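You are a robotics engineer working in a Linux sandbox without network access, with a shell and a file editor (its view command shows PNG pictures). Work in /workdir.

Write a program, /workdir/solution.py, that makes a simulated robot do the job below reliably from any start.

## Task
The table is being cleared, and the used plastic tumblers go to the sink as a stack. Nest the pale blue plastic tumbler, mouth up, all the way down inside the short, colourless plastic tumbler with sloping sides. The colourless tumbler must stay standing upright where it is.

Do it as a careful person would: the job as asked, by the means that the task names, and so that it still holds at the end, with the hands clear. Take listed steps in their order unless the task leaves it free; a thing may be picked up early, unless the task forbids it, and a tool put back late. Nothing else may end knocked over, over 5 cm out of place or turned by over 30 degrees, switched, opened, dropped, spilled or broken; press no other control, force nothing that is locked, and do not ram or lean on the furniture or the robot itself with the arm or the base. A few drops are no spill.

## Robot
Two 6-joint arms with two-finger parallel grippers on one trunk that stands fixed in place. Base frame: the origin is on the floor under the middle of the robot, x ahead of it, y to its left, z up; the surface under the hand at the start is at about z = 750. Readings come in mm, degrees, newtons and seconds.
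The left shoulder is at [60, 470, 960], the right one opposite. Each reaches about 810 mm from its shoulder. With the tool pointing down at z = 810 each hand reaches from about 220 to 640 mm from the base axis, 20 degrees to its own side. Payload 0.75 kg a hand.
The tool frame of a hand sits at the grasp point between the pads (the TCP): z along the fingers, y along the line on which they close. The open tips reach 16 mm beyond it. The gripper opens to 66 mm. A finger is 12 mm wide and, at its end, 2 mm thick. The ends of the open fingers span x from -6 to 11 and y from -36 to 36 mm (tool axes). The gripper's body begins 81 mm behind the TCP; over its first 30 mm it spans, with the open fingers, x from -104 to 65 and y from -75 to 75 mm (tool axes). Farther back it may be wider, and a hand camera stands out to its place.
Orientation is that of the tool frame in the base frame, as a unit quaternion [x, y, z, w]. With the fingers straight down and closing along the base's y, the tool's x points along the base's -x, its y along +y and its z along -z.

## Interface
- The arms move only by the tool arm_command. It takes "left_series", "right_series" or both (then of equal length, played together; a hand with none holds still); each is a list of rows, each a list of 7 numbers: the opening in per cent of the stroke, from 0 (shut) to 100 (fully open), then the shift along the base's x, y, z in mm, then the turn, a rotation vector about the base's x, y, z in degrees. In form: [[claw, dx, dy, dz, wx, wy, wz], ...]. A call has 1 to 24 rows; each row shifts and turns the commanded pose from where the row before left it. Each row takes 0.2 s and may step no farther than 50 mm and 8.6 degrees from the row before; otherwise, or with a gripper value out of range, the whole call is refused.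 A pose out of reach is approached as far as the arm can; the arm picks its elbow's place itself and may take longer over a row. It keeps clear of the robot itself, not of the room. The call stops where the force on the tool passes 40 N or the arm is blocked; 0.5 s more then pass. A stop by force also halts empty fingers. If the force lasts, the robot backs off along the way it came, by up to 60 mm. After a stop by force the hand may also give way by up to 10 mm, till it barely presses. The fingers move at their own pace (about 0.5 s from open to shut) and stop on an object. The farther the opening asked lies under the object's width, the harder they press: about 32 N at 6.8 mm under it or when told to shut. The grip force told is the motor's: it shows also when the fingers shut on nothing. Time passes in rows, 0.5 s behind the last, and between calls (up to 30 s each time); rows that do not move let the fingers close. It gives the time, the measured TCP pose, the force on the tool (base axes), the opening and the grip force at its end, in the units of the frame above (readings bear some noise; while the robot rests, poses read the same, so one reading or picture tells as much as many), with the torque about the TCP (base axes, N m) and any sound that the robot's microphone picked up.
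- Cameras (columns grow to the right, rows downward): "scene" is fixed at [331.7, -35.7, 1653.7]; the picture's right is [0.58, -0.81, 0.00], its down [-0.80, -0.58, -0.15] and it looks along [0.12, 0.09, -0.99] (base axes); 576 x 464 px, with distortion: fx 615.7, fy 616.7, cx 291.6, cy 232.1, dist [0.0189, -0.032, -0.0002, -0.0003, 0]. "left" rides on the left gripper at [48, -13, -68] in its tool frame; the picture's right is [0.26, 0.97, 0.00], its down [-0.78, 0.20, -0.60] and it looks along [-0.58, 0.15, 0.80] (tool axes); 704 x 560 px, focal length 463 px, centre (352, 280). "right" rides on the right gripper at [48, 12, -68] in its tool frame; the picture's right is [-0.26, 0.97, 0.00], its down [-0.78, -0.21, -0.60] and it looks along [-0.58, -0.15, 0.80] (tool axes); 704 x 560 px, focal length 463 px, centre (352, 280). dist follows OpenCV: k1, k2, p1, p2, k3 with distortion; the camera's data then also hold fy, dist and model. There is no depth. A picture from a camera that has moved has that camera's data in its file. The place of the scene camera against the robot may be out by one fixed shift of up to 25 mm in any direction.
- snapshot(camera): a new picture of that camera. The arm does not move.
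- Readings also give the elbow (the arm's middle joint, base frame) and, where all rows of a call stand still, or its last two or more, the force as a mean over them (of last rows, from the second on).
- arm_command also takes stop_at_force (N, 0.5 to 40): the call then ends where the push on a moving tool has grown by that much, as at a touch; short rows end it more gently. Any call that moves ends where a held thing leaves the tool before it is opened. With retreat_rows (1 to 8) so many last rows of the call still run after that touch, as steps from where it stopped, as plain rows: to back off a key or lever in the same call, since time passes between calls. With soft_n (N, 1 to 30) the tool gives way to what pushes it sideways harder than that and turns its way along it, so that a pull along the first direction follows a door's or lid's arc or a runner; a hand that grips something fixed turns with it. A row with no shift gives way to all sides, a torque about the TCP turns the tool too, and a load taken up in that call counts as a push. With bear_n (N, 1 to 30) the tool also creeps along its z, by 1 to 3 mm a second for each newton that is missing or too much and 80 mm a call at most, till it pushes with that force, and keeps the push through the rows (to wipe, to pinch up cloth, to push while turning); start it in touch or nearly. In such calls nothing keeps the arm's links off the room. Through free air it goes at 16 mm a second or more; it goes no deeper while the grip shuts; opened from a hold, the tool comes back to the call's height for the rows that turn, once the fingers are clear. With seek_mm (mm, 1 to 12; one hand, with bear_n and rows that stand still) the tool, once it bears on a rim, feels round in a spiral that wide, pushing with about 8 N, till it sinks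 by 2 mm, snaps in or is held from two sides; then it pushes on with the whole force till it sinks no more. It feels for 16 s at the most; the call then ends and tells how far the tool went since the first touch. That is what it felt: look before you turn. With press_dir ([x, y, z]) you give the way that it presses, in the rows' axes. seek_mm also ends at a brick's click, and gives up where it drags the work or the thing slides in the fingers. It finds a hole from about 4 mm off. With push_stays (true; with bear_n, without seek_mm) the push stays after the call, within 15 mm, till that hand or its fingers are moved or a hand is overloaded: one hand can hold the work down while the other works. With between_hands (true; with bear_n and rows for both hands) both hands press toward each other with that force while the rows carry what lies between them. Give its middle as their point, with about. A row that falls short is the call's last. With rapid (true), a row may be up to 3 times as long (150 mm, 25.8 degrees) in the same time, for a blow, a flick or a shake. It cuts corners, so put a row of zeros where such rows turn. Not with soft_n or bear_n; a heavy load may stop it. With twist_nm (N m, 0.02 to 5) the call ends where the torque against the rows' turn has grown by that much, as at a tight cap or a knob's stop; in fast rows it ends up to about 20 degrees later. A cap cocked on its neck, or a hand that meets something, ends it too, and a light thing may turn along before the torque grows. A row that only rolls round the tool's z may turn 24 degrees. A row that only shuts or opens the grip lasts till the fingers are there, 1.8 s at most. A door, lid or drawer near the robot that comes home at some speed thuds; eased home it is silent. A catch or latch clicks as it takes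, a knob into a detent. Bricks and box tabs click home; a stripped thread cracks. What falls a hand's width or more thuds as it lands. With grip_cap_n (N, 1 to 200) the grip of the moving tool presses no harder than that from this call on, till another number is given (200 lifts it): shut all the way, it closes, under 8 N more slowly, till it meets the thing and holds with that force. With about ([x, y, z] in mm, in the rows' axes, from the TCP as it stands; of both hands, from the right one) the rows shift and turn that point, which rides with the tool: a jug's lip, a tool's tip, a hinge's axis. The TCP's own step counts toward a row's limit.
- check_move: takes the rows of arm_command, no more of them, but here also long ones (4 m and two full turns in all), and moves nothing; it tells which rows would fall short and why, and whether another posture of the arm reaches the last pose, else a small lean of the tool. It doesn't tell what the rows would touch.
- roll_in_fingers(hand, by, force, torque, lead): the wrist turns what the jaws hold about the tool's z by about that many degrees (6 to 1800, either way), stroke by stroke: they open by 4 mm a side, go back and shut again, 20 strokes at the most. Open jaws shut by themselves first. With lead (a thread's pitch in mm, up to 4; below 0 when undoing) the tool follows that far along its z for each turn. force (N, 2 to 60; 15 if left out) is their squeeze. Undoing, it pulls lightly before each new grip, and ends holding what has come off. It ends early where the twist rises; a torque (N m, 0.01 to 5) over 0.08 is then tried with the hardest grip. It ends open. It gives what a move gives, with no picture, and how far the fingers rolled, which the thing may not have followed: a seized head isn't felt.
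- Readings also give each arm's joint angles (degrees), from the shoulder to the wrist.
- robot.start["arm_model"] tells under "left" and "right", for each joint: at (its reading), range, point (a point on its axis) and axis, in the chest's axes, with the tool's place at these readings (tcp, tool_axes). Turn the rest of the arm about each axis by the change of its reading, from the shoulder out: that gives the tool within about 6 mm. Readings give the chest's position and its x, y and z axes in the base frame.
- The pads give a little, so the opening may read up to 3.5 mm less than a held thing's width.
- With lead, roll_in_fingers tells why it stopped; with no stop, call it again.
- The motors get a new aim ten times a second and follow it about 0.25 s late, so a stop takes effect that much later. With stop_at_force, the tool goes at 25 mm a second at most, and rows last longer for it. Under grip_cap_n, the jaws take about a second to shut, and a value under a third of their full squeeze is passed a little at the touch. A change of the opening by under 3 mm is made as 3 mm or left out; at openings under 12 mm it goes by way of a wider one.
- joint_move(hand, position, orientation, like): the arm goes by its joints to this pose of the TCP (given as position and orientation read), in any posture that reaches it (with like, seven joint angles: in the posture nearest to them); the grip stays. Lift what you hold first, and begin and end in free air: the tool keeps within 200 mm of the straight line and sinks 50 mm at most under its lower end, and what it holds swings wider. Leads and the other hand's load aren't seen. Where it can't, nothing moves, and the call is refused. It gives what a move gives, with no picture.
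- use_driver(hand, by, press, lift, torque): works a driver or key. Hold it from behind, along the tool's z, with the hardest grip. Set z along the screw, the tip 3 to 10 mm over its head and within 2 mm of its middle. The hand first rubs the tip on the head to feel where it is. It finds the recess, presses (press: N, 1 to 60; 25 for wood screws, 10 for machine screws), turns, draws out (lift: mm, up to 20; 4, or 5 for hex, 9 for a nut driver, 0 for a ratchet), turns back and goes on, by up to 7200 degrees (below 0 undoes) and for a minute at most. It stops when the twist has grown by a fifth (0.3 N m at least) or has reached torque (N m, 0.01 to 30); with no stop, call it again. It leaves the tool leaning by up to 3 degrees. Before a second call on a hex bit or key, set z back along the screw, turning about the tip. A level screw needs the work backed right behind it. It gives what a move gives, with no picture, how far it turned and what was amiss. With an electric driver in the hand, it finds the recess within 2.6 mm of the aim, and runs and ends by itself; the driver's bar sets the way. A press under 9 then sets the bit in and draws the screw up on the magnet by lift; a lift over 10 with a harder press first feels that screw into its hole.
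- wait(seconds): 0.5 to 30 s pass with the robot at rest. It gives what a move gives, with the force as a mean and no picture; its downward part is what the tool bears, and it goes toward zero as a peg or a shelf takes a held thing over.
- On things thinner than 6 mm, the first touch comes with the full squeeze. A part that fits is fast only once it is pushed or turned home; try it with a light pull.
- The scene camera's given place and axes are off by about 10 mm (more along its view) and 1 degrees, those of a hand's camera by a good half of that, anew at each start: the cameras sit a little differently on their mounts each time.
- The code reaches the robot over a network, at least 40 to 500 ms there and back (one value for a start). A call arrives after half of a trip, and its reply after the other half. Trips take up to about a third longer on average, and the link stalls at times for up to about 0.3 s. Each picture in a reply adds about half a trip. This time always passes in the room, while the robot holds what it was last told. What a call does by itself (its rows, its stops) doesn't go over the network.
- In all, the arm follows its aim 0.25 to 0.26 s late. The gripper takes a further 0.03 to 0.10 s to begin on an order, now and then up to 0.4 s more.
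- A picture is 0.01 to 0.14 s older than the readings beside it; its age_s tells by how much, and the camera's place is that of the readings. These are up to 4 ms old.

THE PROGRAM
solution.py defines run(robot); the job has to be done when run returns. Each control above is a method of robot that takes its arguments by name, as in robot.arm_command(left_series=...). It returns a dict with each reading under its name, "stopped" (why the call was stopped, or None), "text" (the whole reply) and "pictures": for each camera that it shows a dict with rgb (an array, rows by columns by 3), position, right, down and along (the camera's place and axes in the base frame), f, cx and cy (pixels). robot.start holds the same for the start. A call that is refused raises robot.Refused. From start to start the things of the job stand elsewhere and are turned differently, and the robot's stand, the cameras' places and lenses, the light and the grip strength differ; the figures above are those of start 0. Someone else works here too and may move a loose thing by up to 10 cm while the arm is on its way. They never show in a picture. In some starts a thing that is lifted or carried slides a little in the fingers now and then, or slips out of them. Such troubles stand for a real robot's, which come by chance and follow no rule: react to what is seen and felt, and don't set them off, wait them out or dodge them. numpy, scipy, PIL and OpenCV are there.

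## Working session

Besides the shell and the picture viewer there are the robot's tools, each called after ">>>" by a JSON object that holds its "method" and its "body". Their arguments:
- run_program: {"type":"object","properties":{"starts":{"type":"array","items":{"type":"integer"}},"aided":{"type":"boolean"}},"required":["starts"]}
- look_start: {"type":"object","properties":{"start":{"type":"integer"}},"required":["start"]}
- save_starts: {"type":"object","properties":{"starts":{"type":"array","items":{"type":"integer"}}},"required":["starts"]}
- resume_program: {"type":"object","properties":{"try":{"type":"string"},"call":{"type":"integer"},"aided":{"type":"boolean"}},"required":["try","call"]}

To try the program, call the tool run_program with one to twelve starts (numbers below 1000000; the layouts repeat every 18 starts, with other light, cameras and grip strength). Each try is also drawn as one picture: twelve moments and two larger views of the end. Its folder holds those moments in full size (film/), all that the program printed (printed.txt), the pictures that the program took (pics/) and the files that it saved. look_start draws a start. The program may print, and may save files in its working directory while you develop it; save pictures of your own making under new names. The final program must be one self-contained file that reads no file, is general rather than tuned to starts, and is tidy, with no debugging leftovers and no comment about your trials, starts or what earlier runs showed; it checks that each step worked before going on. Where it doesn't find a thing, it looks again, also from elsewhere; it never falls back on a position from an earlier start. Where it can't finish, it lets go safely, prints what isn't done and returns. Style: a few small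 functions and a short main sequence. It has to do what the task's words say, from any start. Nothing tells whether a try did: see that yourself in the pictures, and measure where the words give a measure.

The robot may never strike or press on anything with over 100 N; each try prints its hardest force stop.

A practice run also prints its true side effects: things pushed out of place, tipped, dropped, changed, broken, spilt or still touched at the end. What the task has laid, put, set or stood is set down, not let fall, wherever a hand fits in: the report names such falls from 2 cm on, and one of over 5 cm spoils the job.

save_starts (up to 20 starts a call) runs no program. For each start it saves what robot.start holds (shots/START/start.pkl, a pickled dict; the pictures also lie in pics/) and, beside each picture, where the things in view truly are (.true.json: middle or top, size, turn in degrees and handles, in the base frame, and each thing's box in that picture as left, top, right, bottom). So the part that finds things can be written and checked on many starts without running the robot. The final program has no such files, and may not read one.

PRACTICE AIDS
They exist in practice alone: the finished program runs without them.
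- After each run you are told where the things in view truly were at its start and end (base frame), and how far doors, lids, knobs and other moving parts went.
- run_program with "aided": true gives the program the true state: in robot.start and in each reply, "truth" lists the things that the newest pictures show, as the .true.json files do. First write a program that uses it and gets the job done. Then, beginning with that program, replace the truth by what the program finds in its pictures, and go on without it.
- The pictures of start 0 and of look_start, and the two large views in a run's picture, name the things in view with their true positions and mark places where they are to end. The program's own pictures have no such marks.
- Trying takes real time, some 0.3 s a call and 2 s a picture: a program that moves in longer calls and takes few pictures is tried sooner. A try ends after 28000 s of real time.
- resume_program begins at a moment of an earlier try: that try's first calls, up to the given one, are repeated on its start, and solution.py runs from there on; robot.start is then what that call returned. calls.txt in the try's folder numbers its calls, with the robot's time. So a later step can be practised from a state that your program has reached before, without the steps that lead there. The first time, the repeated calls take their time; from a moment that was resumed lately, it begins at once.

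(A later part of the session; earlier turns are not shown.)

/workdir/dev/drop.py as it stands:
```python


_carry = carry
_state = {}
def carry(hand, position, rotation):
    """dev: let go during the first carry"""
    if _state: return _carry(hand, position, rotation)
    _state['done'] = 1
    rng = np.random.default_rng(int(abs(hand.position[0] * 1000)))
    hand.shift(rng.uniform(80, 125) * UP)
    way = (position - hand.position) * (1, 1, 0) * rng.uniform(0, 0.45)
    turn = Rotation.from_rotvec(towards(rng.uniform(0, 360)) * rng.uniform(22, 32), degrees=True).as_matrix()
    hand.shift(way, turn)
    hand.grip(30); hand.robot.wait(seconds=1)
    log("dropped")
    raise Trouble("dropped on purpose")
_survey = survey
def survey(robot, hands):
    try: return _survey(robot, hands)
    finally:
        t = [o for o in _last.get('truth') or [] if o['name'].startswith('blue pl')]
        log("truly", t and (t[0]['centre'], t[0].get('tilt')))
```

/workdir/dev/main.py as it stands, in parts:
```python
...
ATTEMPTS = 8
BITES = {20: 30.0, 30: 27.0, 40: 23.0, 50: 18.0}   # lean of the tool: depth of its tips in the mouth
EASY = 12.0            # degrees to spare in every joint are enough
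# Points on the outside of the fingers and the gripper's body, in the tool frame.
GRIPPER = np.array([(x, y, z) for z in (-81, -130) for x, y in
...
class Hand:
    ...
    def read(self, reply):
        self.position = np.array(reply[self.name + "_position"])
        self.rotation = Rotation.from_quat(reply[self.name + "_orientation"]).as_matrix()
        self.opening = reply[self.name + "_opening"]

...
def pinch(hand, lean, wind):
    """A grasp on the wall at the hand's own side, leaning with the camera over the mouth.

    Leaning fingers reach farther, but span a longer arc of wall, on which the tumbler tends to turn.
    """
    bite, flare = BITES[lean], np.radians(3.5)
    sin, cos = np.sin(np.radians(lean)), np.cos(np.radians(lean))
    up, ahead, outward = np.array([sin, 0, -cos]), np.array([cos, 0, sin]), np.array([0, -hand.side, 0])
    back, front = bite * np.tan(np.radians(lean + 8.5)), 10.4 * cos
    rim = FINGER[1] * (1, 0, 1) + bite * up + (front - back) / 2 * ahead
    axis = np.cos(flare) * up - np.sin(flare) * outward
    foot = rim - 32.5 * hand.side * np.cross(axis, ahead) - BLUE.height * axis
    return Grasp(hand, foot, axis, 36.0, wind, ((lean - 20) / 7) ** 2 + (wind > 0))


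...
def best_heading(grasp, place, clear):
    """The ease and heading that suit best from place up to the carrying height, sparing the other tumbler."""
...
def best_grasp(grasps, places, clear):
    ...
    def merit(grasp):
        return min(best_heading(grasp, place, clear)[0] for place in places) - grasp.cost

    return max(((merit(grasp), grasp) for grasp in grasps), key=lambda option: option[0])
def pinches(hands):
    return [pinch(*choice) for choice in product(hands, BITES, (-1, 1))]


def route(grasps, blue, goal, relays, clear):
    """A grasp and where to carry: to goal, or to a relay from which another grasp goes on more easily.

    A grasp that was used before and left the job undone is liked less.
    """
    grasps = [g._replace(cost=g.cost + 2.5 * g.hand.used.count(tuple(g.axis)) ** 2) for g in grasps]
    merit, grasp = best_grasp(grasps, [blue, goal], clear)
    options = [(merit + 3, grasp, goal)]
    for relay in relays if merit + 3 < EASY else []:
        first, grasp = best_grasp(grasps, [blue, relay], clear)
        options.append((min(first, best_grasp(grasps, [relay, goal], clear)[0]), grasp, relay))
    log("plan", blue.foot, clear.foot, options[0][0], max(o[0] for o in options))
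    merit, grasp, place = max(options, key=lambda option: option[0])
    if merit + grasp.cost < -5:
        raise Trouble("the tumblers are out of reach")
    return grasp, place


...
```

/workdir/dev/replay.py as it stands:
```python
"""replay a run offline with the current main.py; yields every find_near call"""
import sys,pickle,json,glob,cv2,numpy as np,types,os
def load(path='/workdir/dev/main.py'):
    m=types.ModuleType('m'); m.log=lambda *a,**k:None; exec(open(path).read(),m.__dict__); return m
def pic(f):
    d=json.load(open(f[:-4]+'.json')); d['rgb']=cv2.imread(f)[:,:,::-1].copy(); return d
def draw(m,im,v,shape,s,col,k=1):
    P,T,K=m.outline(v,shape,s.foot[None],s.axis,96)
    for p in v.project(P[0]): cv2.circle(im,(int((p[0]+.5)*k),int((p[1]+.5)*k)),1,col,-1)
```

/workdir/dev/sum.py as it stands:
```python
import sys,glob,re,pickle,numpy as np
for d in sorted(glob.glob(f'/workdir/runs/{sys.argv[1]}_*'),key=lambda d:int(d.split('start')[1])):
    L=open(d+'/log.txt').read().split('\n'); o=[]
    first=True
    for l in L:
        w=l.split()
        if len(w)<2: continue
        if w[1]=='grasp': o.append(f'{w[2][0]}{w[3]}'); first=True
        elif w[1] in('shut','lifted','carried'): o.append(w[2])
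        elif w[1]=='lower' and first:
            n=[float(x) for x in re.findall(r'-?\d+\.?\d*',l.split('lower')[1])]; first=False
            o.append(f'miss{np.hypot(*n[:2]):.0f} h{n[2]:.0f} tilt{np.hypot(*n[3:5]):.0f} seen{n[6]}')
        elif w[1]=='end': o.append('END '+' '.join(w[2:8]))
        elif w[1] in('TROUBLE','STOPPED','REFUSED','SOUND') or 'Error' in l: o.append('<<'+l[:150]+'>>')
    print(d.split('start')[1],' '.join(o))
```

>>> {"method": "run_program", "body": {"starts": [180000,270001,360002,450003,540004,630005,720006,810007,900008,990009,18010,36011]}}

```text
start 180000: the program ran to its end; ended at 109 s after 64 calls; force stops 0; side effects: none; picture: runs/024_start180000/film.png
truly, at the start (base frame, mm): blue plastic tumbler middle [510.0, 181.0, 803.0], turned -12.0 degrees; short plastic tumbler middle [543.0, -73.0, 793.0], turned 19.0 degrees; rice crumb middle [607.0, -232.0, 753.0], turned 120.0 degrees; rice crumb middle [612.0, -276.0, 753.0], turned -90.0 degrees; rice crumb middle [600.0, -298.0, 753.0], turned 50.0 degrees; rice crumb middle [640.0, -252.0, 753.0], turned -20.0 degrees
truly, at the end (base frame, mm): blue plastic tumbler middle [542.0, -72.0, 835.0], turned -51.0 degrees; short plastic tumbler middle [542.0, -72.0, 793.0], turned 19.0 degrees; rice crumb middle [600.0, -298.0, 753.0], turned 50.0 degrees
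Done: the blue tumbler sits all the way down in the colourless one.

start 270001: the program ran to its end; ended at 60 s after 42 calls; force stops 0; side effects: none; picture: runs/024_start270001/film.png
truly, at the start (base frame, mm): blue plastic tumbler middle [417.0, 146.0, 803.0], turned -169.0 degrees; short plastic tumbler middle [355.0, -50.0, 793.0], turned -179.0 degrees; rice crumb middle [557.0, -182.0, 753.0], turned 120.0 degrees; rice crumb middle [562.0, -226.0, 753.0], turned -90.0 degrees; rice crumb middle [550.0, -248.0, 753.0], turned 50.0 degrees
truly, at the end (base frame, mm): blue plastic tumbler middle [355.0, -51.0, 835.0], turned 178.0 degrees; short plastic tumbler middle [355.0, -52.0, 793.0], turned -179.0 degrees; rice crumb middle [550.0, -248.0, 753.0], turned 50.0 degrees; rice crumb middle [562.0, -226.0, 753.0], turned -90.0 degrees; rice crumb middle [557.0, -182.0, 753.0], turned 120.0 degrees
Done: the blue tumbler sits all the way down in the colourless one.

start 360002: the program ran to its end; ended at 81 s after 56 calls; force stops 0; side effects: none; picture: runs/024_start360002/film.png
truly, at the start (base frame, mm): blue plastic tumbler middle [393.0, 159.0, 803.0], turned 131.0 degrees; short plastic tumbler middle [558.0, 10.0, 793.0], turned 5.0 degrees; rice crumb middle [607.0, -132.0, 753.0], turned 120.0 degrees
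truly, at the end (base frame, mm): blue plastic tumbler middle [557.0, 9.0, 835.0], turned 154.0 degrees; short plastic tumbler middle [557.0, 8.0, 793.0], turned 5.0 degrees
Trouble: the left hand was stopped: stopped in row 5 (left hand): the held thing left the tool; the commanded pose is now the measured one.
Done: the blue tumbler sits all the way down in the colourless one.

start 450003: the program ran to its end; ended at 65 s after 44 calls; force stops 0; side effects: none; picture: runs/024_start450003/film.png
truly, at the start (base frame, mm): blue plastic tumbler middle [411.0, 166.0, 803.0], turned -56.0 degrees; short plastic tumbler middle [320.0, -45.0, 793.0], turned -178.0 degrees; rice crumb middle [507.0, -232.0, 753.0], turned 120.0 degrees; rice crumb middle [512.0, -276.0, 753.0], turned -90.0 degrees; rice crumb middle [540.0, -252.0, 753.0], turned -20.0 degrees; rice crumb middle [500.0, -298.0, 753.0], turned 50.0 degrees; rice crumb middle [572.0, -264.0, 753.0], turned -170.0 degrees; dish rag middle [619.0, 214.0, 753.0], its own corners [[520.0, 320.0, 754.0], [602.0, 72.0, 754.0], [712.0, 109.0, 755.0], [634.0, 354.0, 753.0]], 99% lying open
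truly, at the end (base frame, mm): blue plastic tumbler middle [321.0, -46.0, 835.0], turned -79.0 degrees; short plastic tumbler middle [321.0, -47.0, 793.0], turned -177.0 degrees; rice crumb middle [500.0, -298.0, 753.0], turned 50.0 degrees; rice crumb middle [512.0, -276.0, 753.0], turned -90.0 degrees; rice crumb middle [572.0, -264.0, 753.0], turned -170.0 degrees
Done: the blue tumbler sits all the way down in the colourless one.

start 540004: the program ran to its end; ended at 106 s after 65 calls; force stops 0; side effects: none; picture: runs/024_start540004/film.png
truly, at the start (base frame, mm): blue plastic tumbler middle [450.0, 86.0, 803.0], turned -68.0 degrees; short plastic tumbler middle [268.0, -171.0, 793.0], turned -80.0 degrees; rice crumb middle [507.0, -232.0, 753.0], turned 120.0 degrees; rice crumb middle [500.0, -298.0, 753.0], turned 50.0 degrees; rice crumb middle [512.0, -276.0, 753.0], turned -90.0 degrees; rice crumb middle [540.0, -252.0, 753.0], turned -20.0 degrees; dish rag middle [619.0, 214.0, 753.0], its own corners [[520.0, 320.0, 754.0], [602.0, 72.0, 754.0], [712.0, 109.0, 755.0], [634.0, 354.0, 753.0]], 99% lying open; rice crumb middle [572.0, -264.0, 753.0], turned -170.0 degrees
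truly, at the end (base frame, mm): blue plastic tumbler middle [269.0, -170.0, 835.0], turned -82.0 degrees; short plastic tumbler middle [269.0, -170.0, 793.0], turned -80.0 degrees; rice crumb middle [500.0, -298.0, 753.0], turned 50.0 degrees; rice crumb middle [512.0, -276.0, 753.0], turned -90.0 degrees; rice crumb middle [507.0, -232.0, 753.0], turned 120.0 degrees; rice crumb middle [540.0, -252.0, 753.0], turned -20.0 degrees; rice crumb middle [572.0, -264.0, 753.0], turned -170.0 degrees
Done: the blue tumbler sits all the way down in the colourless one.

start 630005: the program ran to its end; ended at 99 s after 62 calls; force stops 0; side effects: none; picture: runs/024_start630005/film.png
truly, at the start (base frame, mm): blue plastic tumbler middle [427.0, 51.0, 803.0], turned -108.0 degrees; short plastic tumbler middle [384.0, -155.0, 793.0], turned -66.0 degrees; rice crumb middle [550.0, -248.0, 753.0], turned 50.0 degrees; rice crumb middle [562.0, -226.0, 753.0], turned -90.0 degrees; rice crumb middle [557.0, -182.0, 753.0], turned 120.0 degrees; rice crumb middle [590.0, -202.0, 753.0], turned -20.0 degrees; rice crumb middle [622.0, -214.0, 753.0], turned -170.0 degrees
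truly, at the end (base frame, mm): blue plastic tumbler middle [385.0, -154.0, 835.0], turned -130.0 degrees; short plastic tumbler middle [385.0, -154.0, 793.0], turned -66.0 degrees; rice crumb middle [550.0, -248.0, 753.0], turned 50.0 degrees; rice crumb middle [562.0, -226.0, 753.0], turned -90.0 degrees
Done: the blue tumbler sits all the way down in the colourless one.

start 720006: the program ran to its end; ended at 52 s after 41 calls; force stops 0; side effects: none; picture: runs/024_start720006/film.png
truly, at the start (base frame, mm): blue plastic tumbler middle [246.0, 44.0, 803.0], turned 94.0 degrees; short plastic tumbler middle [434.0, 26.0, 793.0], turned 171.0 degrees; rice crumb middle [507.0, -182.0, 753.0], turned 120.0 degrees; rice crumb middle [512.0, -226.0, 753.0], turned -90.0 degrees; rice crumb middle [500.0, -248.0, 753.0], turned 50.0 degrees; rice crumb middle [540.0, -202.0, 753.0], turned -20.0 degrees; rice crumb middle [572.0, -214.0, 753.0], turned -170.0 degrees
truly, at the end (base frame, mm): blue plastic tumbler middle [435.0, 24.0, 835.0], turned 113.0 degrees; short plastic tumbler middle [435.0, 24.0, 793.0], turned 172.0 degrees
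Done: the blue tumbler sits all the way down in the colourless one.

start 810007: the program ran to its end; ended at 47 s after 38 calls; force stops 0; side effects: none; picture: runs/024_start810007/film.png
truly, at the start (base frame, mm): blue plastic tumbler middle [382.0, 50.0, 803.0], turned -135.0 degrees; short plastic tumbler middle [321.0, -245.0, 793.0], turned 49.0 degrees; rice crumb middle [550.0, -298.0, 753.0], turned 50.0 degrees; rice crumb middle [562.0, -276.0, 753.0], turned -90.0 degrees; rice crumb middle [557.0, -232.0, 753.0], turned 120.0 degrees; rice crumb middle [590.0, -252.0, 753.0], turned -20.0 degrees; rice crumb middle [622.0, -264.0, 753.0], turned -170.0 degrees; dirty spoon middle [730.0, -361.0, 766.0], turned 1.0 degrees; swirl plate middle [710.0, -392.0, 761.0], turned -90.0 degrees
truly, at the end (base frame, mm): blue plastic tumbler middle [319.0, -243.0, 835.0], turned -156.0 degrees; short plastic tumbler middle [319.0, -243.0, 793.0], turned 49.0 degrees; rice crumb middle [550.0, -298.0, 753.0], turned 50.0 degrees; rice crumb middle [562.0, -276.0, 753.0], turned -90.0 degrees; rice crumb middle [557.0, -232.0, 753.0], turned 120.0 degrees; rice crumb middle [590.0, -252.0, 753.0], turned -20.0 degrees
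Done: the blue tumbler sits all the way down in the colourless one.

start 900008: the program ran to its end; ended at 92 s after 59 calls; force stops 0; side effects: none; picture: runs/024_start900008/film.png
truly, at the start (base frame, mm): blue plastic tumbler middle [383.0, 222.0, 803.0], turned 51.0 degrees; short plastic tumbler middle [354.0, -140.0, 793.0], turned -178.0 degrees
truly, at the end (base frame, mm): blue plastic tumbler middle [353.0, -140.0, 835.0], turned 34.0 degrees; short plastic tumbler middle [353.0, -140.0, 793.0], turned -178.0 degrees; rice crumb middle [600.0, -248.0, 753.0], turned 50.0 degrees
Done: the blue tumbler sits all the way down in the colourless one.

start 990009: the program ran to its end; ended at 49 s after 40 calls; force stops 0; side effects: none; picture: runs/024_start990009/film.png
truly, at the start (base frame, mm): blue plastic tumbler middle [278.0, 130.0, 803.0], turned -117.0 degrees; short plastic tumbler middle [280.0, -112.0, 793.0], turned 73.0 degrees; rice crumb middle [507.0, -182.0, 753.0], turned 120.0 degrees; dish rag middle [619.0, 264.0, 753.0], its own corners [[520.0, 370.0, 754.0], [602.0, 122.0, 754.0], [712.0, 159.0, 755.0], [634.0, 404.0, 753.0]], 99% lying open; rice crumb middle [512.0, -226.0, 753.0], turned -90.0 degrees; rice crumb middle [500.0, -248.0, 753.0], turned 50.0 degrees; rice crumb middle [540.0, -202.0, 753.0], turned -20.0 degrees
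truly, at the end (base frame, mm): blue plastic tumbler middle [280.0, -112.0, 835.0], turned -126.0 degrees; short plastic tumbler middle [280.0, -112.0, 793.0], turned 73.0 degrees; rice crumb middle [507.0, -182.0, 753.0], turned 120.0 degrees; rice crumb middle [540.0, -202.0, 753.0], turned -20.0 degrees; rice crumb middle [572.0, -214.0, 753.0], turned -170.0 degrees
Done: the blue tumbler sits all the way down in the colourless one.

start 18010: the program ran to its end; ended at 102 s after 66 calls; force stops 0; side effects: none; picture: runs/024_start18010/film.png
truly, at the start (base frame, mm): blue plastic tumbler middle [550.0, 90.0, 803.0], turned -145.0 degrees; short plastic tumbler middle [419.0, -188.0, 793.0], turned -105.0 degrees
truly, at the end (base frame, mm): blue plastic tumbler middle [419.0, -188.0, 835.0], turned -174.0 degrees; short plastic tumbler middle [419.0, -188.0, 793.0], turned -106.0 degrees; rice crumb middle [600.0, -298.0, 753.0], turned 50.0 degrees
Done: the blue tumbler sits all the way down in the colourless one.

start 36011: the program ran to its end; ended at 48 s after 38 calls; force stops 0; side effects: none; picture: runs/024_start36011/film.png
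truly, at the start (base frame, mm): blue plastic tumbler middle [340.0, 79.0, 803.0], turned -17.0 degrees; short plastic tumbler middle [308.0, -131.0, 793.0], turned 130.0 degrees; rice crumb middle [557.0, -182.0, 753.0], turned 120.0 degrees; rice crumb middle [550.0, -248.0, 753.0], turned 50.0 degrees; rice crumb middle [562.0, -226.0, 753.0], turned -90.0 degrees; rice crumb middle [590.0, -202.0, 753.0], turned -20.0 degrees; rice crumb middle [622.0, -214.0, 753.0], turned -170.0 degrees
truly, at the end (base frame, mm): blue plastic tumbler middle [307.0, -130.0, 835.0], turned -23.0 degrees; short plastic tumbler middle [307.0, -130.0, 793.0], turned 130.0 degrees; rice crumb middle [550.0, -248.0, 753.0], turned 50.0 degrees; rice crumb middle [562.0, -226.0, 753.0], turned -90.0 degrees; rice crumb middle [557.0, -182.0, 753.0], turned 120.0 degrees
Done: the blue tumbler sits all the way down in the colourless one.
```

View /workdir/runs/024_start360002/film.png

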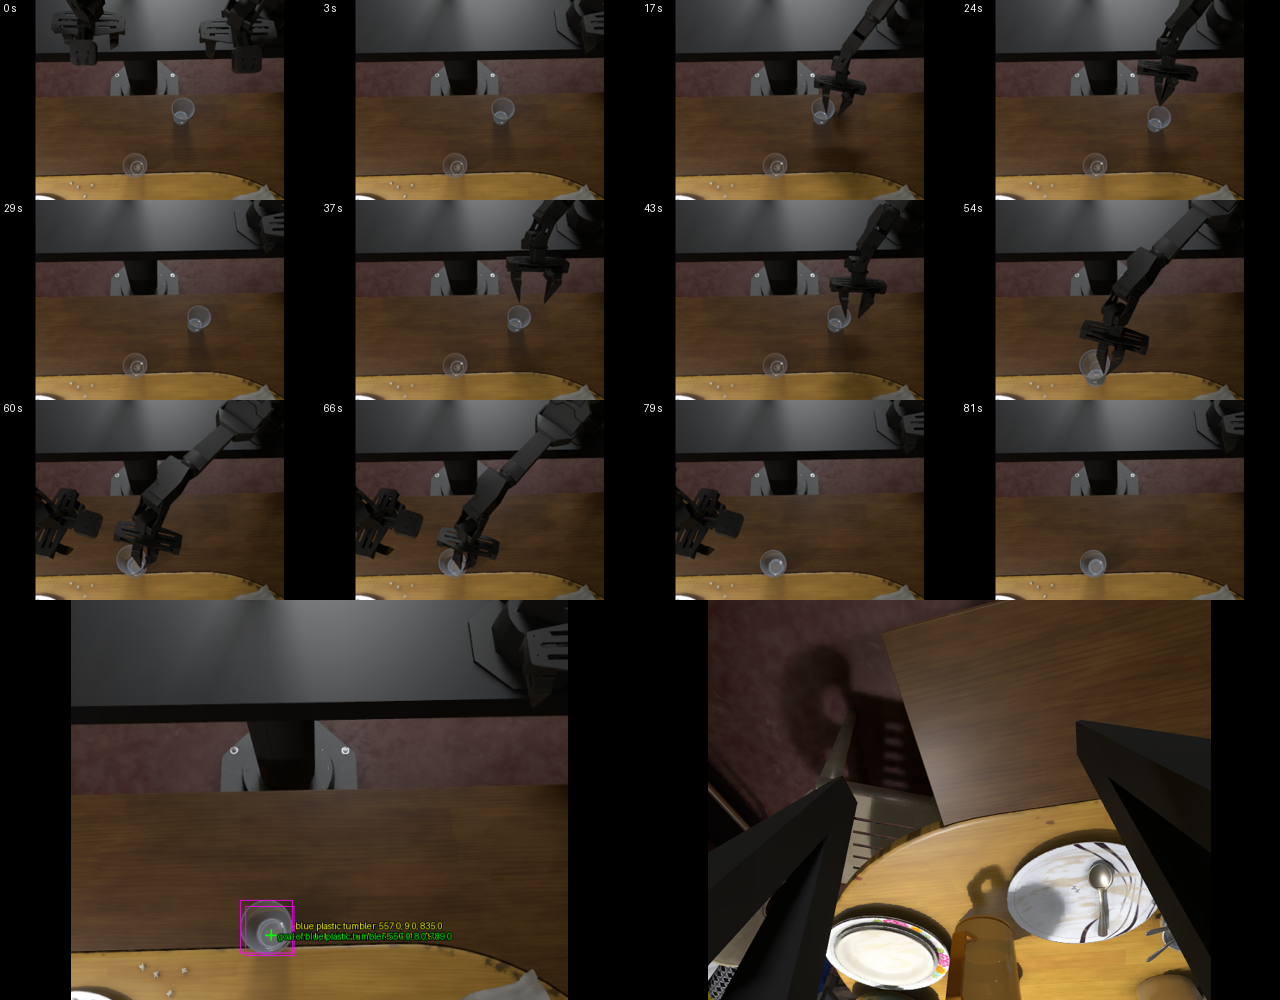

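```bash
cd /workdir && sed -n 12,26p runs/024_start360002/calls.txt | cut -c1-220; ls runs/024_start360002/pics | grep png | tr '\n' ' '
```

```text
12 17.0 s snapshot
13 18.6 s arm_command
14 18.9 s snapshot
15 21.4 s arm_command
16 23.7 s arm_command
17 25.0 s arm_command
18 26.7 s arm_command
19 29.4 s joint_move
20 29.6 s snapshot
21 36.9 s joint_move
22 37.1 s snapshot
23 37.7 s snapshot
24 40.4 s arm_command
25 40.6 s snapshot
26 42.5 s arm_command
000_left.png 000_right.png 000_scene.png 003_scene.png 006_left.png 007_left.png 009_left.png 011_left.png 014_left.png 016_left.png 024_scene.png 027_left.png 028_left.png 030_left.png 033_left.png 035_left.png 037_left.png 045_right.png 048_right.png 050_right.png 052_right.png 055_right.png 057_right.png 059_right.png 063_right.png 
```

```bash
cd /workdir && python3 - <<'E'
import cv2,numpy as np
ims=[]
im=cv2.imread('runs/024_start360002/film.png'); ims.append(cv2.resize(im[890:965,230:480],None,fx=5,fy=5,interpolation=cv2.INTER_CUBIC))
cv2.imwrite('v/a.jpg',np.vstack(ims),[1,95])
E
cat start0/pics/000_scene.json | head -c 600; ls start0 start0/pics; grep -il goal shots/0/pics/* start0/pics/*.json
```

```text
{"position": [331.7, -35.7, 1653.7], "right": [0.5826, -0.8127, 0.0], "down": [-0.8034, -0.5759, -0.151], "along": [0.1228, 0.088, -0.9885], "f": 615.7, "cx": 291.6, "cy": 232.1, "fy": 616.7, "dist": [0.0189, -0.032, -0.0002, -0.0003, 0], "model": "radial", "age_s": 0.102}start0:
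pics

start0/pics:
000_left.json
000_left.png
000_right.json
000_right.png
000_scene.json
000_scene.png
```

View /workdir/v/a.jpg

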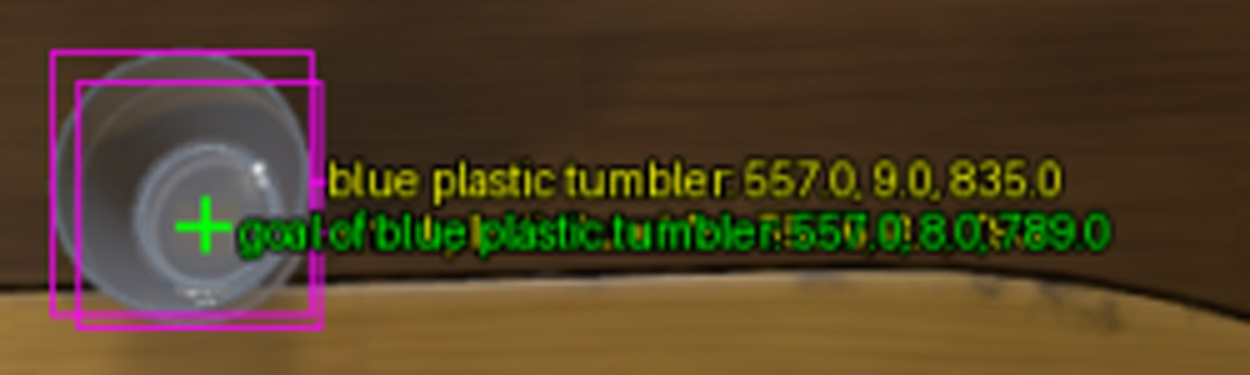

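View /workdir/start0/pics/000_scene.png

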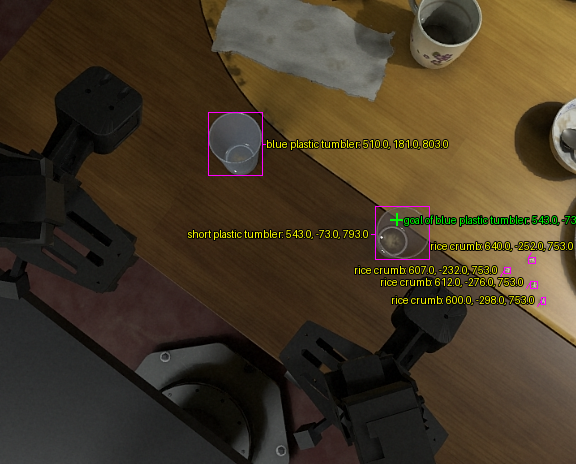

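```bash
cd /workdir && cat > dev/press.py <<'E'


_sink = sink
def sink(hand, watcher, blue, target):
    """dev: press after sinking"""
    _sink(hand, watcher, blue, target)
    for k in range(7):
        r = hand.robot.arm_command(**{hand.name + "_series": [[0, 0, 0, -3, 0, 0, 0]] * 2})
        hand.read(r)
        s = hand.robot.snapshot(camera=watcher.name)
        print(r[hand.name + "_position"], r[hand.name + "_force"], hand.opening, bool(r["stopped"]),
              [(o["centre"], o["tilt"]) for o in s["truth"] if "plastic tumbler" in o["name"]])
        if r["stopped"]: break
E
cat dev/main.py dev/press.py dev/hook.py > solution.py
```

```text
(no output)
```

>>> {"method": "run_program", "body": {"starts": [11,13], "aided": true}}

```text
start 11: the program ran to its end; ended at 73 s after 55 calls; force stops 1, the hardest at 40 N; side effects: none; picture: runs/025_start11/film.png
truly, at the start (base frame, mm): blue plastic tumbler middle [340.0, 79.0, 803.0], turned -17.0 degrees; short plastic tumbler middle [308.0, -131.0, 793.0], turned 130.0 degrees; rice crumb middle [557.0, -182.0, 753.0], turned 120.0 degrees; rice crumb middle [550.0, -248.0, 753.0], turned 50.0 degrees; rice crumb middle [562.0, -226.0, 753.0], turned -90.0 degrees; rice crumb middle [590.0, -202.0, 753.0], turned -20.0 degrees; rice crumb middle [622.0, -214.0, 753.0], turned -170.0 degrees; dirty spoon middle [730.0, -311.0, 766.0], turned 0.0 degrees
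truly, at the end (base frame, mm): blue plastic tumbler middle [313.0, -121.0, 833.0], turned -21.0 degrees; short plastic tumbler middle [313.0, -120.0, 793.0], turned 132.0 degrees; rice crumb middle [550.0, -248.0, 753.0], turned 50.0 degrees; rice crumb middle [562.0, -226.0, 753.0], turned -90.0 degrees; rice crumb middle [557.0, -182.0, 753.0], turned 120.0 degrees
[321.0, -154.4, 871.3] [1.0, -0.8, 14.7] 5.6 False [([308.0, -127.0, 834.0], 1), ([308.0, -127.0, 793.0], 0)]
[322.1, -153.2, 870.6] [-1.0, -0.7, 19.9] 5.6 False [([310.0, -126.0, 834.0], 1), ([309.0, -125.0, 792.0], 0)]
[323.5, -152.1, 870.3] [-2.2, -1.9, 26.4] 5.9 False [([311.0, -125.0, 834.0], 2), ([310.0, -123.0, 792.0], 0)]
[325.3, -150.4, 869.8] [-3.2, -4.4, 31.5] 5.9 False [([312.0, -123.0, 834.0], 2), ([312.0, -122.0, 792.0], 1)]
[327.6, -149.2, 868.5] [-3.6, -5.5, 35.5] 6.2 False [([314.0, -122.0, 833.0], 2), ([313.0, -121.0, 793.0], 1)]
[328.0, -147.6, 867.7] [-0.2, 0.5, 0.7] 6.2 True [([314.0, -121.0, 833.0], 2), ([313.0, -120.0, 793.0], 1)]
Done: the blue tumbler sits all the way down in the colourless one.

start 13: the program ran to its end; ended at 60 s after 56 calls; force stops 0; side effects: none; picture: runs/025_start13/film.png
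truly, at the start (base frame, mm): blue plastic tumbler middle [474.0, 275.0, 803.0], turned -90.0 degrees; short plastic tumbler middle [344.0, -8.0, 793.0], turned -7.0 degrees; rice crumb middle [557.0, -132.0, 753.0], turned 120.0 degrees; rice crumb middle [562.0, -176.0, 753.0], turned -90.0 degrees; rice crumb middle [550.0, -198.0, 753.0], turned 50.0 degrees; rice crumb middle [590.0, -152.0, 753.0], turned -20.0 degrees; rice crumb middle [622.0, -164.0, 753.0], turned -170.0 degrees
truly, at the end (base frame, mm): blue plastic tumbler middle [350.0, -18.0, 833.0], turned -128.0 degrees; short plastic tumbler middle [349.0, -20.0, 793.0], turned -9.0 degrees
[360.0, 19.0, 873.0] [1.4, -3.2, 11.4] 5.3 False [([345.0, -12.0, 835.0], 1), ([345.0, -12.0, 793.0], 0)]
[360.9, 17.6, 872.5] [4.0, -5.4, 17.0] 5.3 False [([346.0, -14.0, 834.0], 1), ([346.0, -15.0, 793.0], 0)]
[361.9, 16.5, 872.1] [1.8, -3.3, 19.0] 5.3 False [([347.0, -15.0, 834.0], 2), ([347.0, -16.0, 792.0], 0)]
[363.3, 15.9, 871.4] [3.6, -5.1, 25.9] 5.3 False [([348.0, -16.0, 834.0], 2), ([348.0, -17.0, 792.0], 0)]
[364.9, 14.5, 871.2] [2.6, -4.8, 28.6] 5.5 False [([349.0, -17.0, 834.0], 2), ([349.0, -19.0, 792.0], 1)]
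[366.4, 13.6, 869.8] [1.2, -3.5, 31.5] 5.5 False [([350.0, -18.0, 834.0], 2), ([350.0, -20.0, 793.0], 1)]
[367.7, 12.6, 869.0] [-2.6, 4.1, 32.6] 5.8 False [([351.0, -19.0, 833.0], 3), ([350.0, -20.0, 793.0], 1)]
Done: the blue tumbler sits all the way down in the colourless one.
```

```bash
cd /workdir && cp dev/final_a.py solution.py
```

```text
(no output)
```

```bash
cd /workdir && printf '\n\nBITES = {20: 30.0, 30: 27.0}\n' > dev/l30.py && cat dev/main.py dev/l30.py dev/hook.py > solution.py
```

```text
(no output)
```

>>> {"method": "run_program", "body": {"starts": [360002,92,74,110,20,2,56,128], "aided": true}}

```text
start 360002: the program ran to its end; ended at 53 s after 39 calls; force stops 0; side effects: none; picture: runs/026_start360002/film.png
truly, at the start (base frame, mm): blue plastic tumbler middle [393.0, 159.0, 803.0], turned 131.0 degrees; short plastic tumbler middle [558.0, 10.0, 793.0], turned 5.0 degrees; rice crumb middle [607.0, -132.0, 753.0], turned 120.0 degrees
truly, at the end (base frame, mm): blue plastic tumbler middle [556.0, 9.0, 835.0], turned 114.0 degrees; short plastic tumbler middle [556.0, 9.0, 793.0], turned 5.0 degrees
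Done: the blue tumbler sits all the way down in the colourless one.

start 92: the program ran to its end; ended at 46 s after 41 calls; force stops 0; side effects: none; picture: runs/026_start92/film.png
truly, at the start (base frame, mm): blue plastic tumbler middle [393.0, 159.0, 803.0], turned 131.0 degrees; short plastic tumbler middle [558.0, 10.0, 793.0], turned 5.0 degrees; rice crumb middle [607.0, -132.0, 753.0], turned 120.0 degrees; rice crumb middle [600.0, -198.0, 753.0], turned 50.0 degrees; rice crumb middle [612.0, -176.0, 753.0], turned -90.0 degrees; rice crumb middle [640.0, -152.0, 753.0], turned -20.0 degrees; rice crumb middle [672.0, -164.0, 753.0], turned -170.0 degrees
truly, at the end (base frame, mm): blue plastic tumbler middle [557.0, 9.0, 835.0], turned 116.0 degrees; short plastic tumbler middle [558.0, 9.0, 793.0], turned 3.0 degrees
Done: the blue tumbler sits all the way down in the colourless one.

start 74: the program ran to its end; ended at 50 s after 41 calls; force stops 0; side effects: none; picture: runs/026_start74/film.png
truly, at the start (base frame, mm): blue plastic tumbler middle [393.0, 159.0, 803.0], turned 131.0 degrees; short plastic tumbler middle [558.0, 10.0, 793.0], turned 5.0 degrees; rice crumb middle [607.0, -132.0, 753.0], turned 120.0 degrees; rice crumb middle [600.0, -198.0, 753.0], turned 50.0 degrees; rice crumb middle [612.0, -176.0, 753.0], turned -90.0 degrees; rice crumb middle [640.0, -152.0, 753.0], turned -20.0 degrees; rice crumb middle [672.0, -164.0, 753.0], turned -170.0 degrees
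truly, at the end (base frame, mm): blue plastic tumbler middle [557.0, 10.0, 835.0], turned 115.0 degrees; short plastic tumbler middle [558.0, 9.0, 793.0], turned 5.0 degrees
Done: the blue tumbler sits all the way down in the colourless one.

start 110: the program ran to its end; ended at 54 s after 37 calls; force stops 0; side effects: none; picture: runs/026_start110/film.png
truly, at the start (base frame, mm): blue plastic tumbler middle [393.0, 159.0, 803.0], turned 131.0 degrees; short plastic tumbler middle [558.0, 10.0, 793.0], turned 5.0 degrees
truly, at the end (base frame, mm): blue plastic tumbler middle [557.0, 9.0, 835.0], turned 125.0 degrees; short plastic tumbler middle [557.0, 9.0, 793.0], turned 6.0 degrees
Done: the blue tumbler sits all the way down in the colourless one.

start 20: the program ran to its end; ended at 55 s after 45 calls; force stops 0; side effects: none; picture: runs/026_start20/film.png
truly, at the start (base frame, mm): blue plastic tumbler middle [393.0, 159.0, 803.0], turned 131.0 degrees; short plastic tumbler middle [558.0, 10.0, 793.0], turned 5.0 degrees; rice crumb middle [607.0, -132.0, 753.0], turned 120.0 degrees; rice crumb middle [600.0, -198.0, 753.0], turned 50.0 degrees; rice crumb middle [612.0, -176.0, 753.0], turned -90.0 degrees; rice crumb middle [640.0, -152.0, 753.0], turned -20.0 degrees; rice crumb middle [672.0, -164.0, 753.0], turned -170.0 degrees
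truly, at the end (base frame, mm): blue plastic tumbler middle [559.0, 7.0, 835.0], turned 118.0 degrees; short plastic tumbler middle [560.0, 7.0, 793.0], turned 5.0 degrees
Done: the blue tumbler sits all the way down in the colourless one.

start 2: the program ran to its end; ended at 59 s after 39 calls; force stops 0; side effects: none; picture: runs/026_start2/film.png
truly, at the start (base frame, mm): blue plastic tumbler middle [393.0, 159.0, 803.0], turned 131.0 degrees; short plastic tumbler middle [558.0, 10.0, 793.0], turned 5.0 degrees; rice crumb middle [607.0, -132.0, 753.0], turned 120.0 degrees
truly, at the end (base frame, mm): blue plastic tumbler middle [554.0, 10.0, 835.0], turned 128.0 degrees; short plastic tumbler middle [556.0, 10.0, 793.0], turned 6.0 degrees
Done: the blue tumbler sits all the way down in the colourless one.

start 56: the program ran to its end; ended at 55 s after 39 calls; force stops 0; side effects: none; picture: runs/026_start56/film.png
truly, at the start (base frame, mm): blue plastic tumbler middle [393.0, 159.0, 803.0], turned 131.0 degrees; short plastic tumbler middle [558.0, 10.0, 793.0], turned 5.0 degrees; rice crumb middle [607.0, -132.0, 753.0], turned 120.0 degrees; rice crumb middle [600.0, -198.0, 753.0], turned 50.0 degrees; rice crumb middle [612.0, -176.0, 753.0], turned -90.0 degrees; rice crumb middle [640.0, -152.0, 753.0], turned -20.0 degrees; rice crumb middle [672.0, -164.0, 753.0], turned -170.0 degrees
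truly, at the end (base frame, mm): blue plastic tumbler middle [555.0, 10.0, 835.0], turned 119.0 degrees; short plastic tumbler middle [556.0, 10.0, 793.0], turned 5.0 degrees
Done: the blue tumbler sits all the way down in the colourless one.

start 128: the program ran to its end; ended at 64 s after 45 calls; force stops 0; side effects: none; picture: runs/026_start128/film.png
truly, at the start (base frame, mm): blue plastic tumbler middle [393.0, 159.0, 803.0], turned 131.0 degrees; short plastic tumbler middle [558.0, 10.0, 793.0], turned 5.0 degrees; rice crumb middle [607.0, -132.0, 753.0], turned 120.0 degrees; rice crumb middle [600.0, -198.0, 753.0], turned 50.0 degrees; rice crumb middle [612.0, -176.0, 753.0], turned -90.0 degrees; rice crumb middle [640.0, -152.0, 753.0], turned -20.0 degrees; rice crumb middle [672.0, -164.0, 753.0], turned -170.0 degrees
truly, at the end (base frame, mm): blue plastic tumbler middle [558.0, 9.0, 835.0], turned 115.0 degrees; short plastic tumbler middle [558.0, 9.0, 793.0], turned 4.0 degrees
Done: the blue tumbler sits all the way down in the colourless one.
```

```bash
cd /workdir && cp dev/final_a.py solution.py; python3 dev/sum.py 026 | sed 's/@None TROUBLE//g'; grep -h ' plan ' runs/026*/log.txt; grep -c lower runs/026*/log.txt
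```

```text
2 l30 6.5 4.2 4.0 miss43 h131 tilt17 seen0.93 END [1.1 1.2 31.0] 1.8 0.84 0.79
20 l30 7.0 7.0 6.1 miss29 h136 tilt12 seen0.96 END [0.6 0.8 31.7] 1.4 0.87 0.80
56 l30 6.9 6.6 5.5 miss35 h137 tilt15 seen0.81 END [0.9 1.1 30.9] 1.4 0.87 0.81
74 l30 6.9 6.9 6.9 miss26 h138 tilt7 seen0.82 END [0.9 1.1 31.1] 0.42 0.86 0.83
92 l30 7.0 7.0 6.8 miss15 h136 tilt6 seen0.92 END [0.9 1.4 30.6] 0.38 0.83 0.81
110 l30 6.6 6.5 6.4 miss8 h135 tilt8 seen0.91 END [0.8 1.1 30.9] 0.20 0.86 0.86
128 l30 7.0 6.6 6.6 miss21 h137 tilt8 seen0.92 END [0.5 1.0 31.2] 0.19 0.88 0.86
360002 l30 7.0 6.6 6.6 miss22 h133 tilt7 seen0.91 END [0.6 0.9 31.2] 0.03 0.87 0.88
3@None plan [408.0 143.7 750.0] [565.2 3.5 750.0] -2.1 -2.1 
3@None plan [388.7 162.0 750.0] [553.9 12.5 750.0] 3.4 3.4 
3@None plan [391.9 164.3 750.0] [557.9 16.0 750.0] 3.1 3.1 
3@None plan [376.7 158.5 750.0] [544.1 11.3 750.0] 5.8 5.8 
3@None plan [384.6 159.0 750.0] [552.5 12.1 750.0] 3.7 3.7 
3@None plan [406.1 172.4 750.0] [571.4 22.3 750.0] 0.92 0.92 
3@None plan [393.5 161.7 750.0] [562.2 16.1 750.0] 2.0 2.0 
3@None plan [392.9 159.6 750.0] [557.4 8.4 750.0] 1.3 1.3 
runs/026_start110/log.txt:5
runs/026_start128/log.txt:9
runs/026_start2/log.txt:7
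runs/026_start20/log.txt:9
runs/026_start360002/log.txt:6
runs/026_start56/log.txt:7
runs/026_start74/log.txt:8
runs/026_start92/log.txt:8
```

```bash
cd /workdir && python3 - <<'E'
s=open('dev/main.py').read()
def rep(a,b):
    global s
    assert s.count(a)==1,(a,s.count(a))
    s=s.replace(a,b)
rep('''BITES = {20: 30.0, 30: 27.0, 40: 23.0, 50: 18.0}   # lean of the tool: depth of its tips in the mouth
EASY = 12.0            # degrees to spare in every joint are enough
''','''EASY, TIGHT = 12.0, -5.0   # the margin of a pose that is ample, and the least that will do
# For each lean of the pinching tool: the depth of its tips in the mouth, and the margin that it is worth.
PINCHES = {20: (30.0, 0.0), 30: (27.0, 2.0), 40: (23.0, 18.0), 50: (18.0, 34.0)}
''')
rep("    bite, flare = BITES[lean], np.radians(3.5)\n","    (bite, cost), flare = PINCHES[lean], np.radians(3.5)\n")
rep("((lean - 20) / 7) ** 2 + (wind > 0))","cost + (wind > 0))")
rep("on which the tumbler tends to turn.","on which the tumbler turns and slides.")
rep("product(hands, BITES, (-1, 1))","product(hands, PINCHES, (-1, 1))")
rep('''        return min(best_heading(grasp, place, clear)[0] for place in places) - grasp.cost
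''','''        ease = min(best_heading(grasp, place, clear)[0] for place in places)
        return ease - grasp.cost if ease > TIGHT else -np.inf
''')
rep("    if merit + grasp.cost < -5:\n","    if merit == -np.inf:\n")
rep("and the margin that it is worth.","and what that lean costs in margin.")
open('dev/main.py','w').write(s)
E
sed -i 's/int(d.split(.\/.)\[-1\]\[:3\])<5/int(d.split("\/")[-1][:3])<19/' dev/t12.py; python3 dev/t12.py
```

```text
0 36 25 [511. 167.] [547. -87.] | left 20 w-1 [380. -40.] sp [59.  4.] | right 20 w-1 [547. -87.] sp [ 42. -13.]
0 216 26 [511. 188.] [549. -65.] | left 30 w-1 [380. -80.] sp [55.  1.] | right 30 w-1 [549. -65.] sp [57.  3.]
0 180000 33 [522. 190.] [554. -65.] | left 30 w-1 [380. -80.] sp [55.  1.] | right 30 w-1 [554. -65.] sp [53. -2.]
1 1 4 [422. 130.] [360. -65.] | left 20 w-1 [360. -65.] sp [48. -7.]
1 37 12 [422. 144.] [363. -53.] | left 20 w-1 [363. -53.] sp [57.  2.]
1 55 0 [423. 143.] [364. -53.] | left 20 w-1 [364. -53.] sp [56.  1.]
1 217 5 [388. 129.] [321. -66.] | left 20 w-1 [321. -66.] sp [65. 10.]
1 270001 7 [424. 158.] [361. -37.] | left 20 w-1 [361. -37.] sp [70. 16.]
2 2 27 [392. 164.] [558.  16.] | left 30 w-1 [558.  16.] sp [ 20. -39.]
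2 20 21 [377. 159.] [544.  11.] | left 30 w-1 [544.  11.] sp [ 27. -32.]
2 38 24 [385. 147.] [550.  -3.] | left 30 w-1 [550.  -3.] sp [ 13. -46.]
2 56 30 [406. 172.] [571.  22.] | left 30 w-1 [571.  22.] sp [ 14. -45.]
2 74 17 [393. 162.] [562.  16.] | left 30 w-1 [562.  16.] sp [ 17. -42.]
2 92 27 [393. 160.] [557.   8.] | left 30 w-1 [557.   8.] sp [ 15. -44.]
2 110 20 [408. 144.] [565.   3.] | left 30 w-1 [565.   3.] sp [  7. -52.]
2 128 22 [389. 162.] [554.  13.] | left 30 w-1 [554.  13.] sp [ 20. -38.]
2 146 28 [392. 157.] [559.   9.] | left 30 w-1 [559.   9.] sp [ 14. -44.]
2 200 20 [386. 149.] [553.   2.] | left 30 w-1 [553.   2.] sp [ 14. -45.]
2 360002 24 [385. 159.] [553.  12.] | left 30 w-1 [553.  12.] sp [ 21. -38.]
3 3 18 [384. 171.] [291. -39.] | left 20 w-1 [291. -39.] sp [100.  45.]
3 39 9 [399. 165.] [312. -48.] | left 20 w-1 [312. -48.] sp [84. 29.]
3 201 13 [424. 169.] [333. -42.] | left 20 w-1 [333. -42.] sp [80. 25.]
3 450003 13 [405. 198.] [313. -13.] | left 20 w-1 [313. -13.] sp [113.  58.]
4 40 14 [425. 104.] [ 245. -156.] | left 20 w-1 [340. -40.] sp [78. 23.] | right 20 w-1 [ 245. -156.] sp [277. 224.]
4 202 17 [465. 106.] [ 278. -149.] | left 20 w-1 [380. -40.] sp [59.  4.] | right 20 w-1 [ 278. -149.] sp [257. 203.]
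4 540004 9 [453. 100.] [ 269. -157.] | left 20 w-1 [340. -40.] sp [78. 23.] | right 20 w-1 [ 269. -157.] sp [267. 213.]
5 41 9 [402.  53.] [ 358. -156.] | right 30 w-1 [ 358. -156.] sp [245. 191.]
5 203 6 [430.  45.] [ 388. -162.] | right 30 w-1 [ 388. -162.] sp [230. 175.]
5 630005 11 [430.  72.] [ 389. -135.] | left 20 w-1 [340.   0.] sp [111.  56.] | right 20 w-1 [ 389. -135.] sp [183. 129.]
6 6 13 [231.  11.] [419.  -6.] | left 20 w-1 [419.  -6.] sp [65. 10.]
6 42 20 [232.  30.] [422.  12.] | right 20 w-1 [422.  12.] sp [58.  3.]
6 204 10 [243.  51.] [433.  32.] | left 20 w-1 [433.  32.] sp [84. 29.]
6 720006 12 [262.  30.] [450.  15.] | left 20 w-1 [450.  15.] sp [62.  7.]
7 7 9 [392.  63.] [ 336. -233.] | right 30 w-1 [ 336. -233.] sp [302. 254.]
7 43 13 [398.  50.] [ 335. -244.] | right 20 w-1 [ 335. -244.] sp [284. 231.]
7 205 21 [381.  44.] [ 322. -251.] | right 20 w-1 [ 322. -251.] sp [296. 244.]
7 810007 18 [375.  46.] [ 315. -249.] | right 20 w-1 [ 315. -249.] sp [300. 247.]
8 44 20 [385. 221.] [ 353. -142.] | left 20 w-1 [380.   0.] sp [91. 36.] | right 20 w-1 [ 353. -142.] sp [210. 156.]
8 206 11 [368. 223.] [ 340. -138.] | left 20 w-1 [380.   0.] sp [91. 36.] | right 20 w-1 [ 340. -138.] sp [216. 161.]
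8 900008 28 [376. 227.] [ 345. -138.] | left 20 w-1 [380.   0.] sp [91. 36.] | right 20 w-1 [ 345. -138.] sp [212. 158.]
9 45 7 [293. 124.] [ 295. -117.] | right 30 w-1 [ 295. -117.] sp [254. 199.]
9 207 9 [272. 138.] [ 288. -105.] | left 20 w-1 [ 288. -105.] sp [ 43. -12.]
9 990009 19 [281. 130.] [ 289. -113.] | right 30 w-1 [ 289. -113.] sp [254. 199.]
10 46 28 [547.  95.] [ 418. -185.] | left 20 w-1 [380. -40.] sp [59.  4.] | right 20 w-1 [ 418. -185.] sp [194. 140.]
10 208 19 [541. 111.] [ 410. -173.] | left 20 w-1 [380. -40.] sp [59.  4.] | right 20 w-1 [ 410. -173.] sp [193. 138.]
10 226 27 [537.  75.] [ 406. -205.] | left 20 w-1 [380. -40.] sp [59.  4.] | right 20 w-1 [ 406. -205.] sp [214. 159.]
10 18010 22 [557. 109.] [ 424. -169.] | left 20 w-1 [380. -40.] sp [59.  4.] | right 20 w-1 [ 424. -169.] sp [181. 126.]
11 11 5 [353.  76.] [ 319. -133.] | right 20 w-1 [ 319. -133.] sp [224. 170.]
11 47 9 [342.  68.] [ 308. -141.] | right 20 w-1 [ 308. -141.] sp [236. 182.]
11 209 18 [323.  95.] [ 289. -117.] | right 30 w-1 [ 289. -117.] sp [256. 202.]
11 36011 10 [360. 103.] [ 332. -107.] | right 30 w-1 [ 332. -107.] sp [227. 172.]
12 48 13 [477.  -9.] [ 340. -132.] | right 20 w-1 [ 340. -132.] sp [211. 157.]
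12 210 12 [461.  -1.] [ 322. -123.] | right 20 w-1 [ 322. -123.] sp [215. 161.]
13 13 20 [476. 279.] [342.  -3.] | left 20 w-1 [342.  -3.] sp [108.  53.]
13 49 23 [474. 288.] [342.   5.] | left 20 w-1 [342.   5.] sp [115.  60.]
13 211 16 [487. 257.] [358. -28.] | left 20 w-1 [358. -28.] sp [80. 25.]
14 50 19 [295. 212.] [ 258. -133.] | left 30 w-1 [ 258. -133.] sp [56.  2.]
14 212 14 [302. 202.] [ 270. -143.] | left 30 w-1 [ 270. -143.] sp [ 45. -14.]
15 213 9 [432. 165.] [457. -59.] | left 20 w-1 [340.   0.] sp [111.  56.] | right 20 w-1 [457. -59.] sp [89. 34.]
16 52 14 [515.  89.] [372. -36.] | left 20 w-1 [372. -36.] sp [67. 12.]
16 214 11 [545. 103.] [405. -23.] | left 20 w-1 [405. -23.] sp [59.  4.]
17 53 13 [448.  54.] [ 396. -222.] | left 20 w-1 [340. -80.] sp [ 45. -10.] | right 20 w-1 [ 396. -222.] sp [230. 176.]
17 215 16 [432.  65.] [ 380. -213.] | left 20 w-1 [340. -80.] sp [ 45. -10.] | right 20 w-1 [ 380. -213.] sp [237. 183.]
17 233 14 [442.  63.] [ 393. -213.] | left 20 w-1 [340. -80.] sp [ 45. -10.] | right 20 w-1 [ 393. -213.] sp [228. 174.]
```

```bash
cd /workdir && cat dev/main.py dev/drop.py dev/hook.py > solution.py
```

```text
(no output)
```

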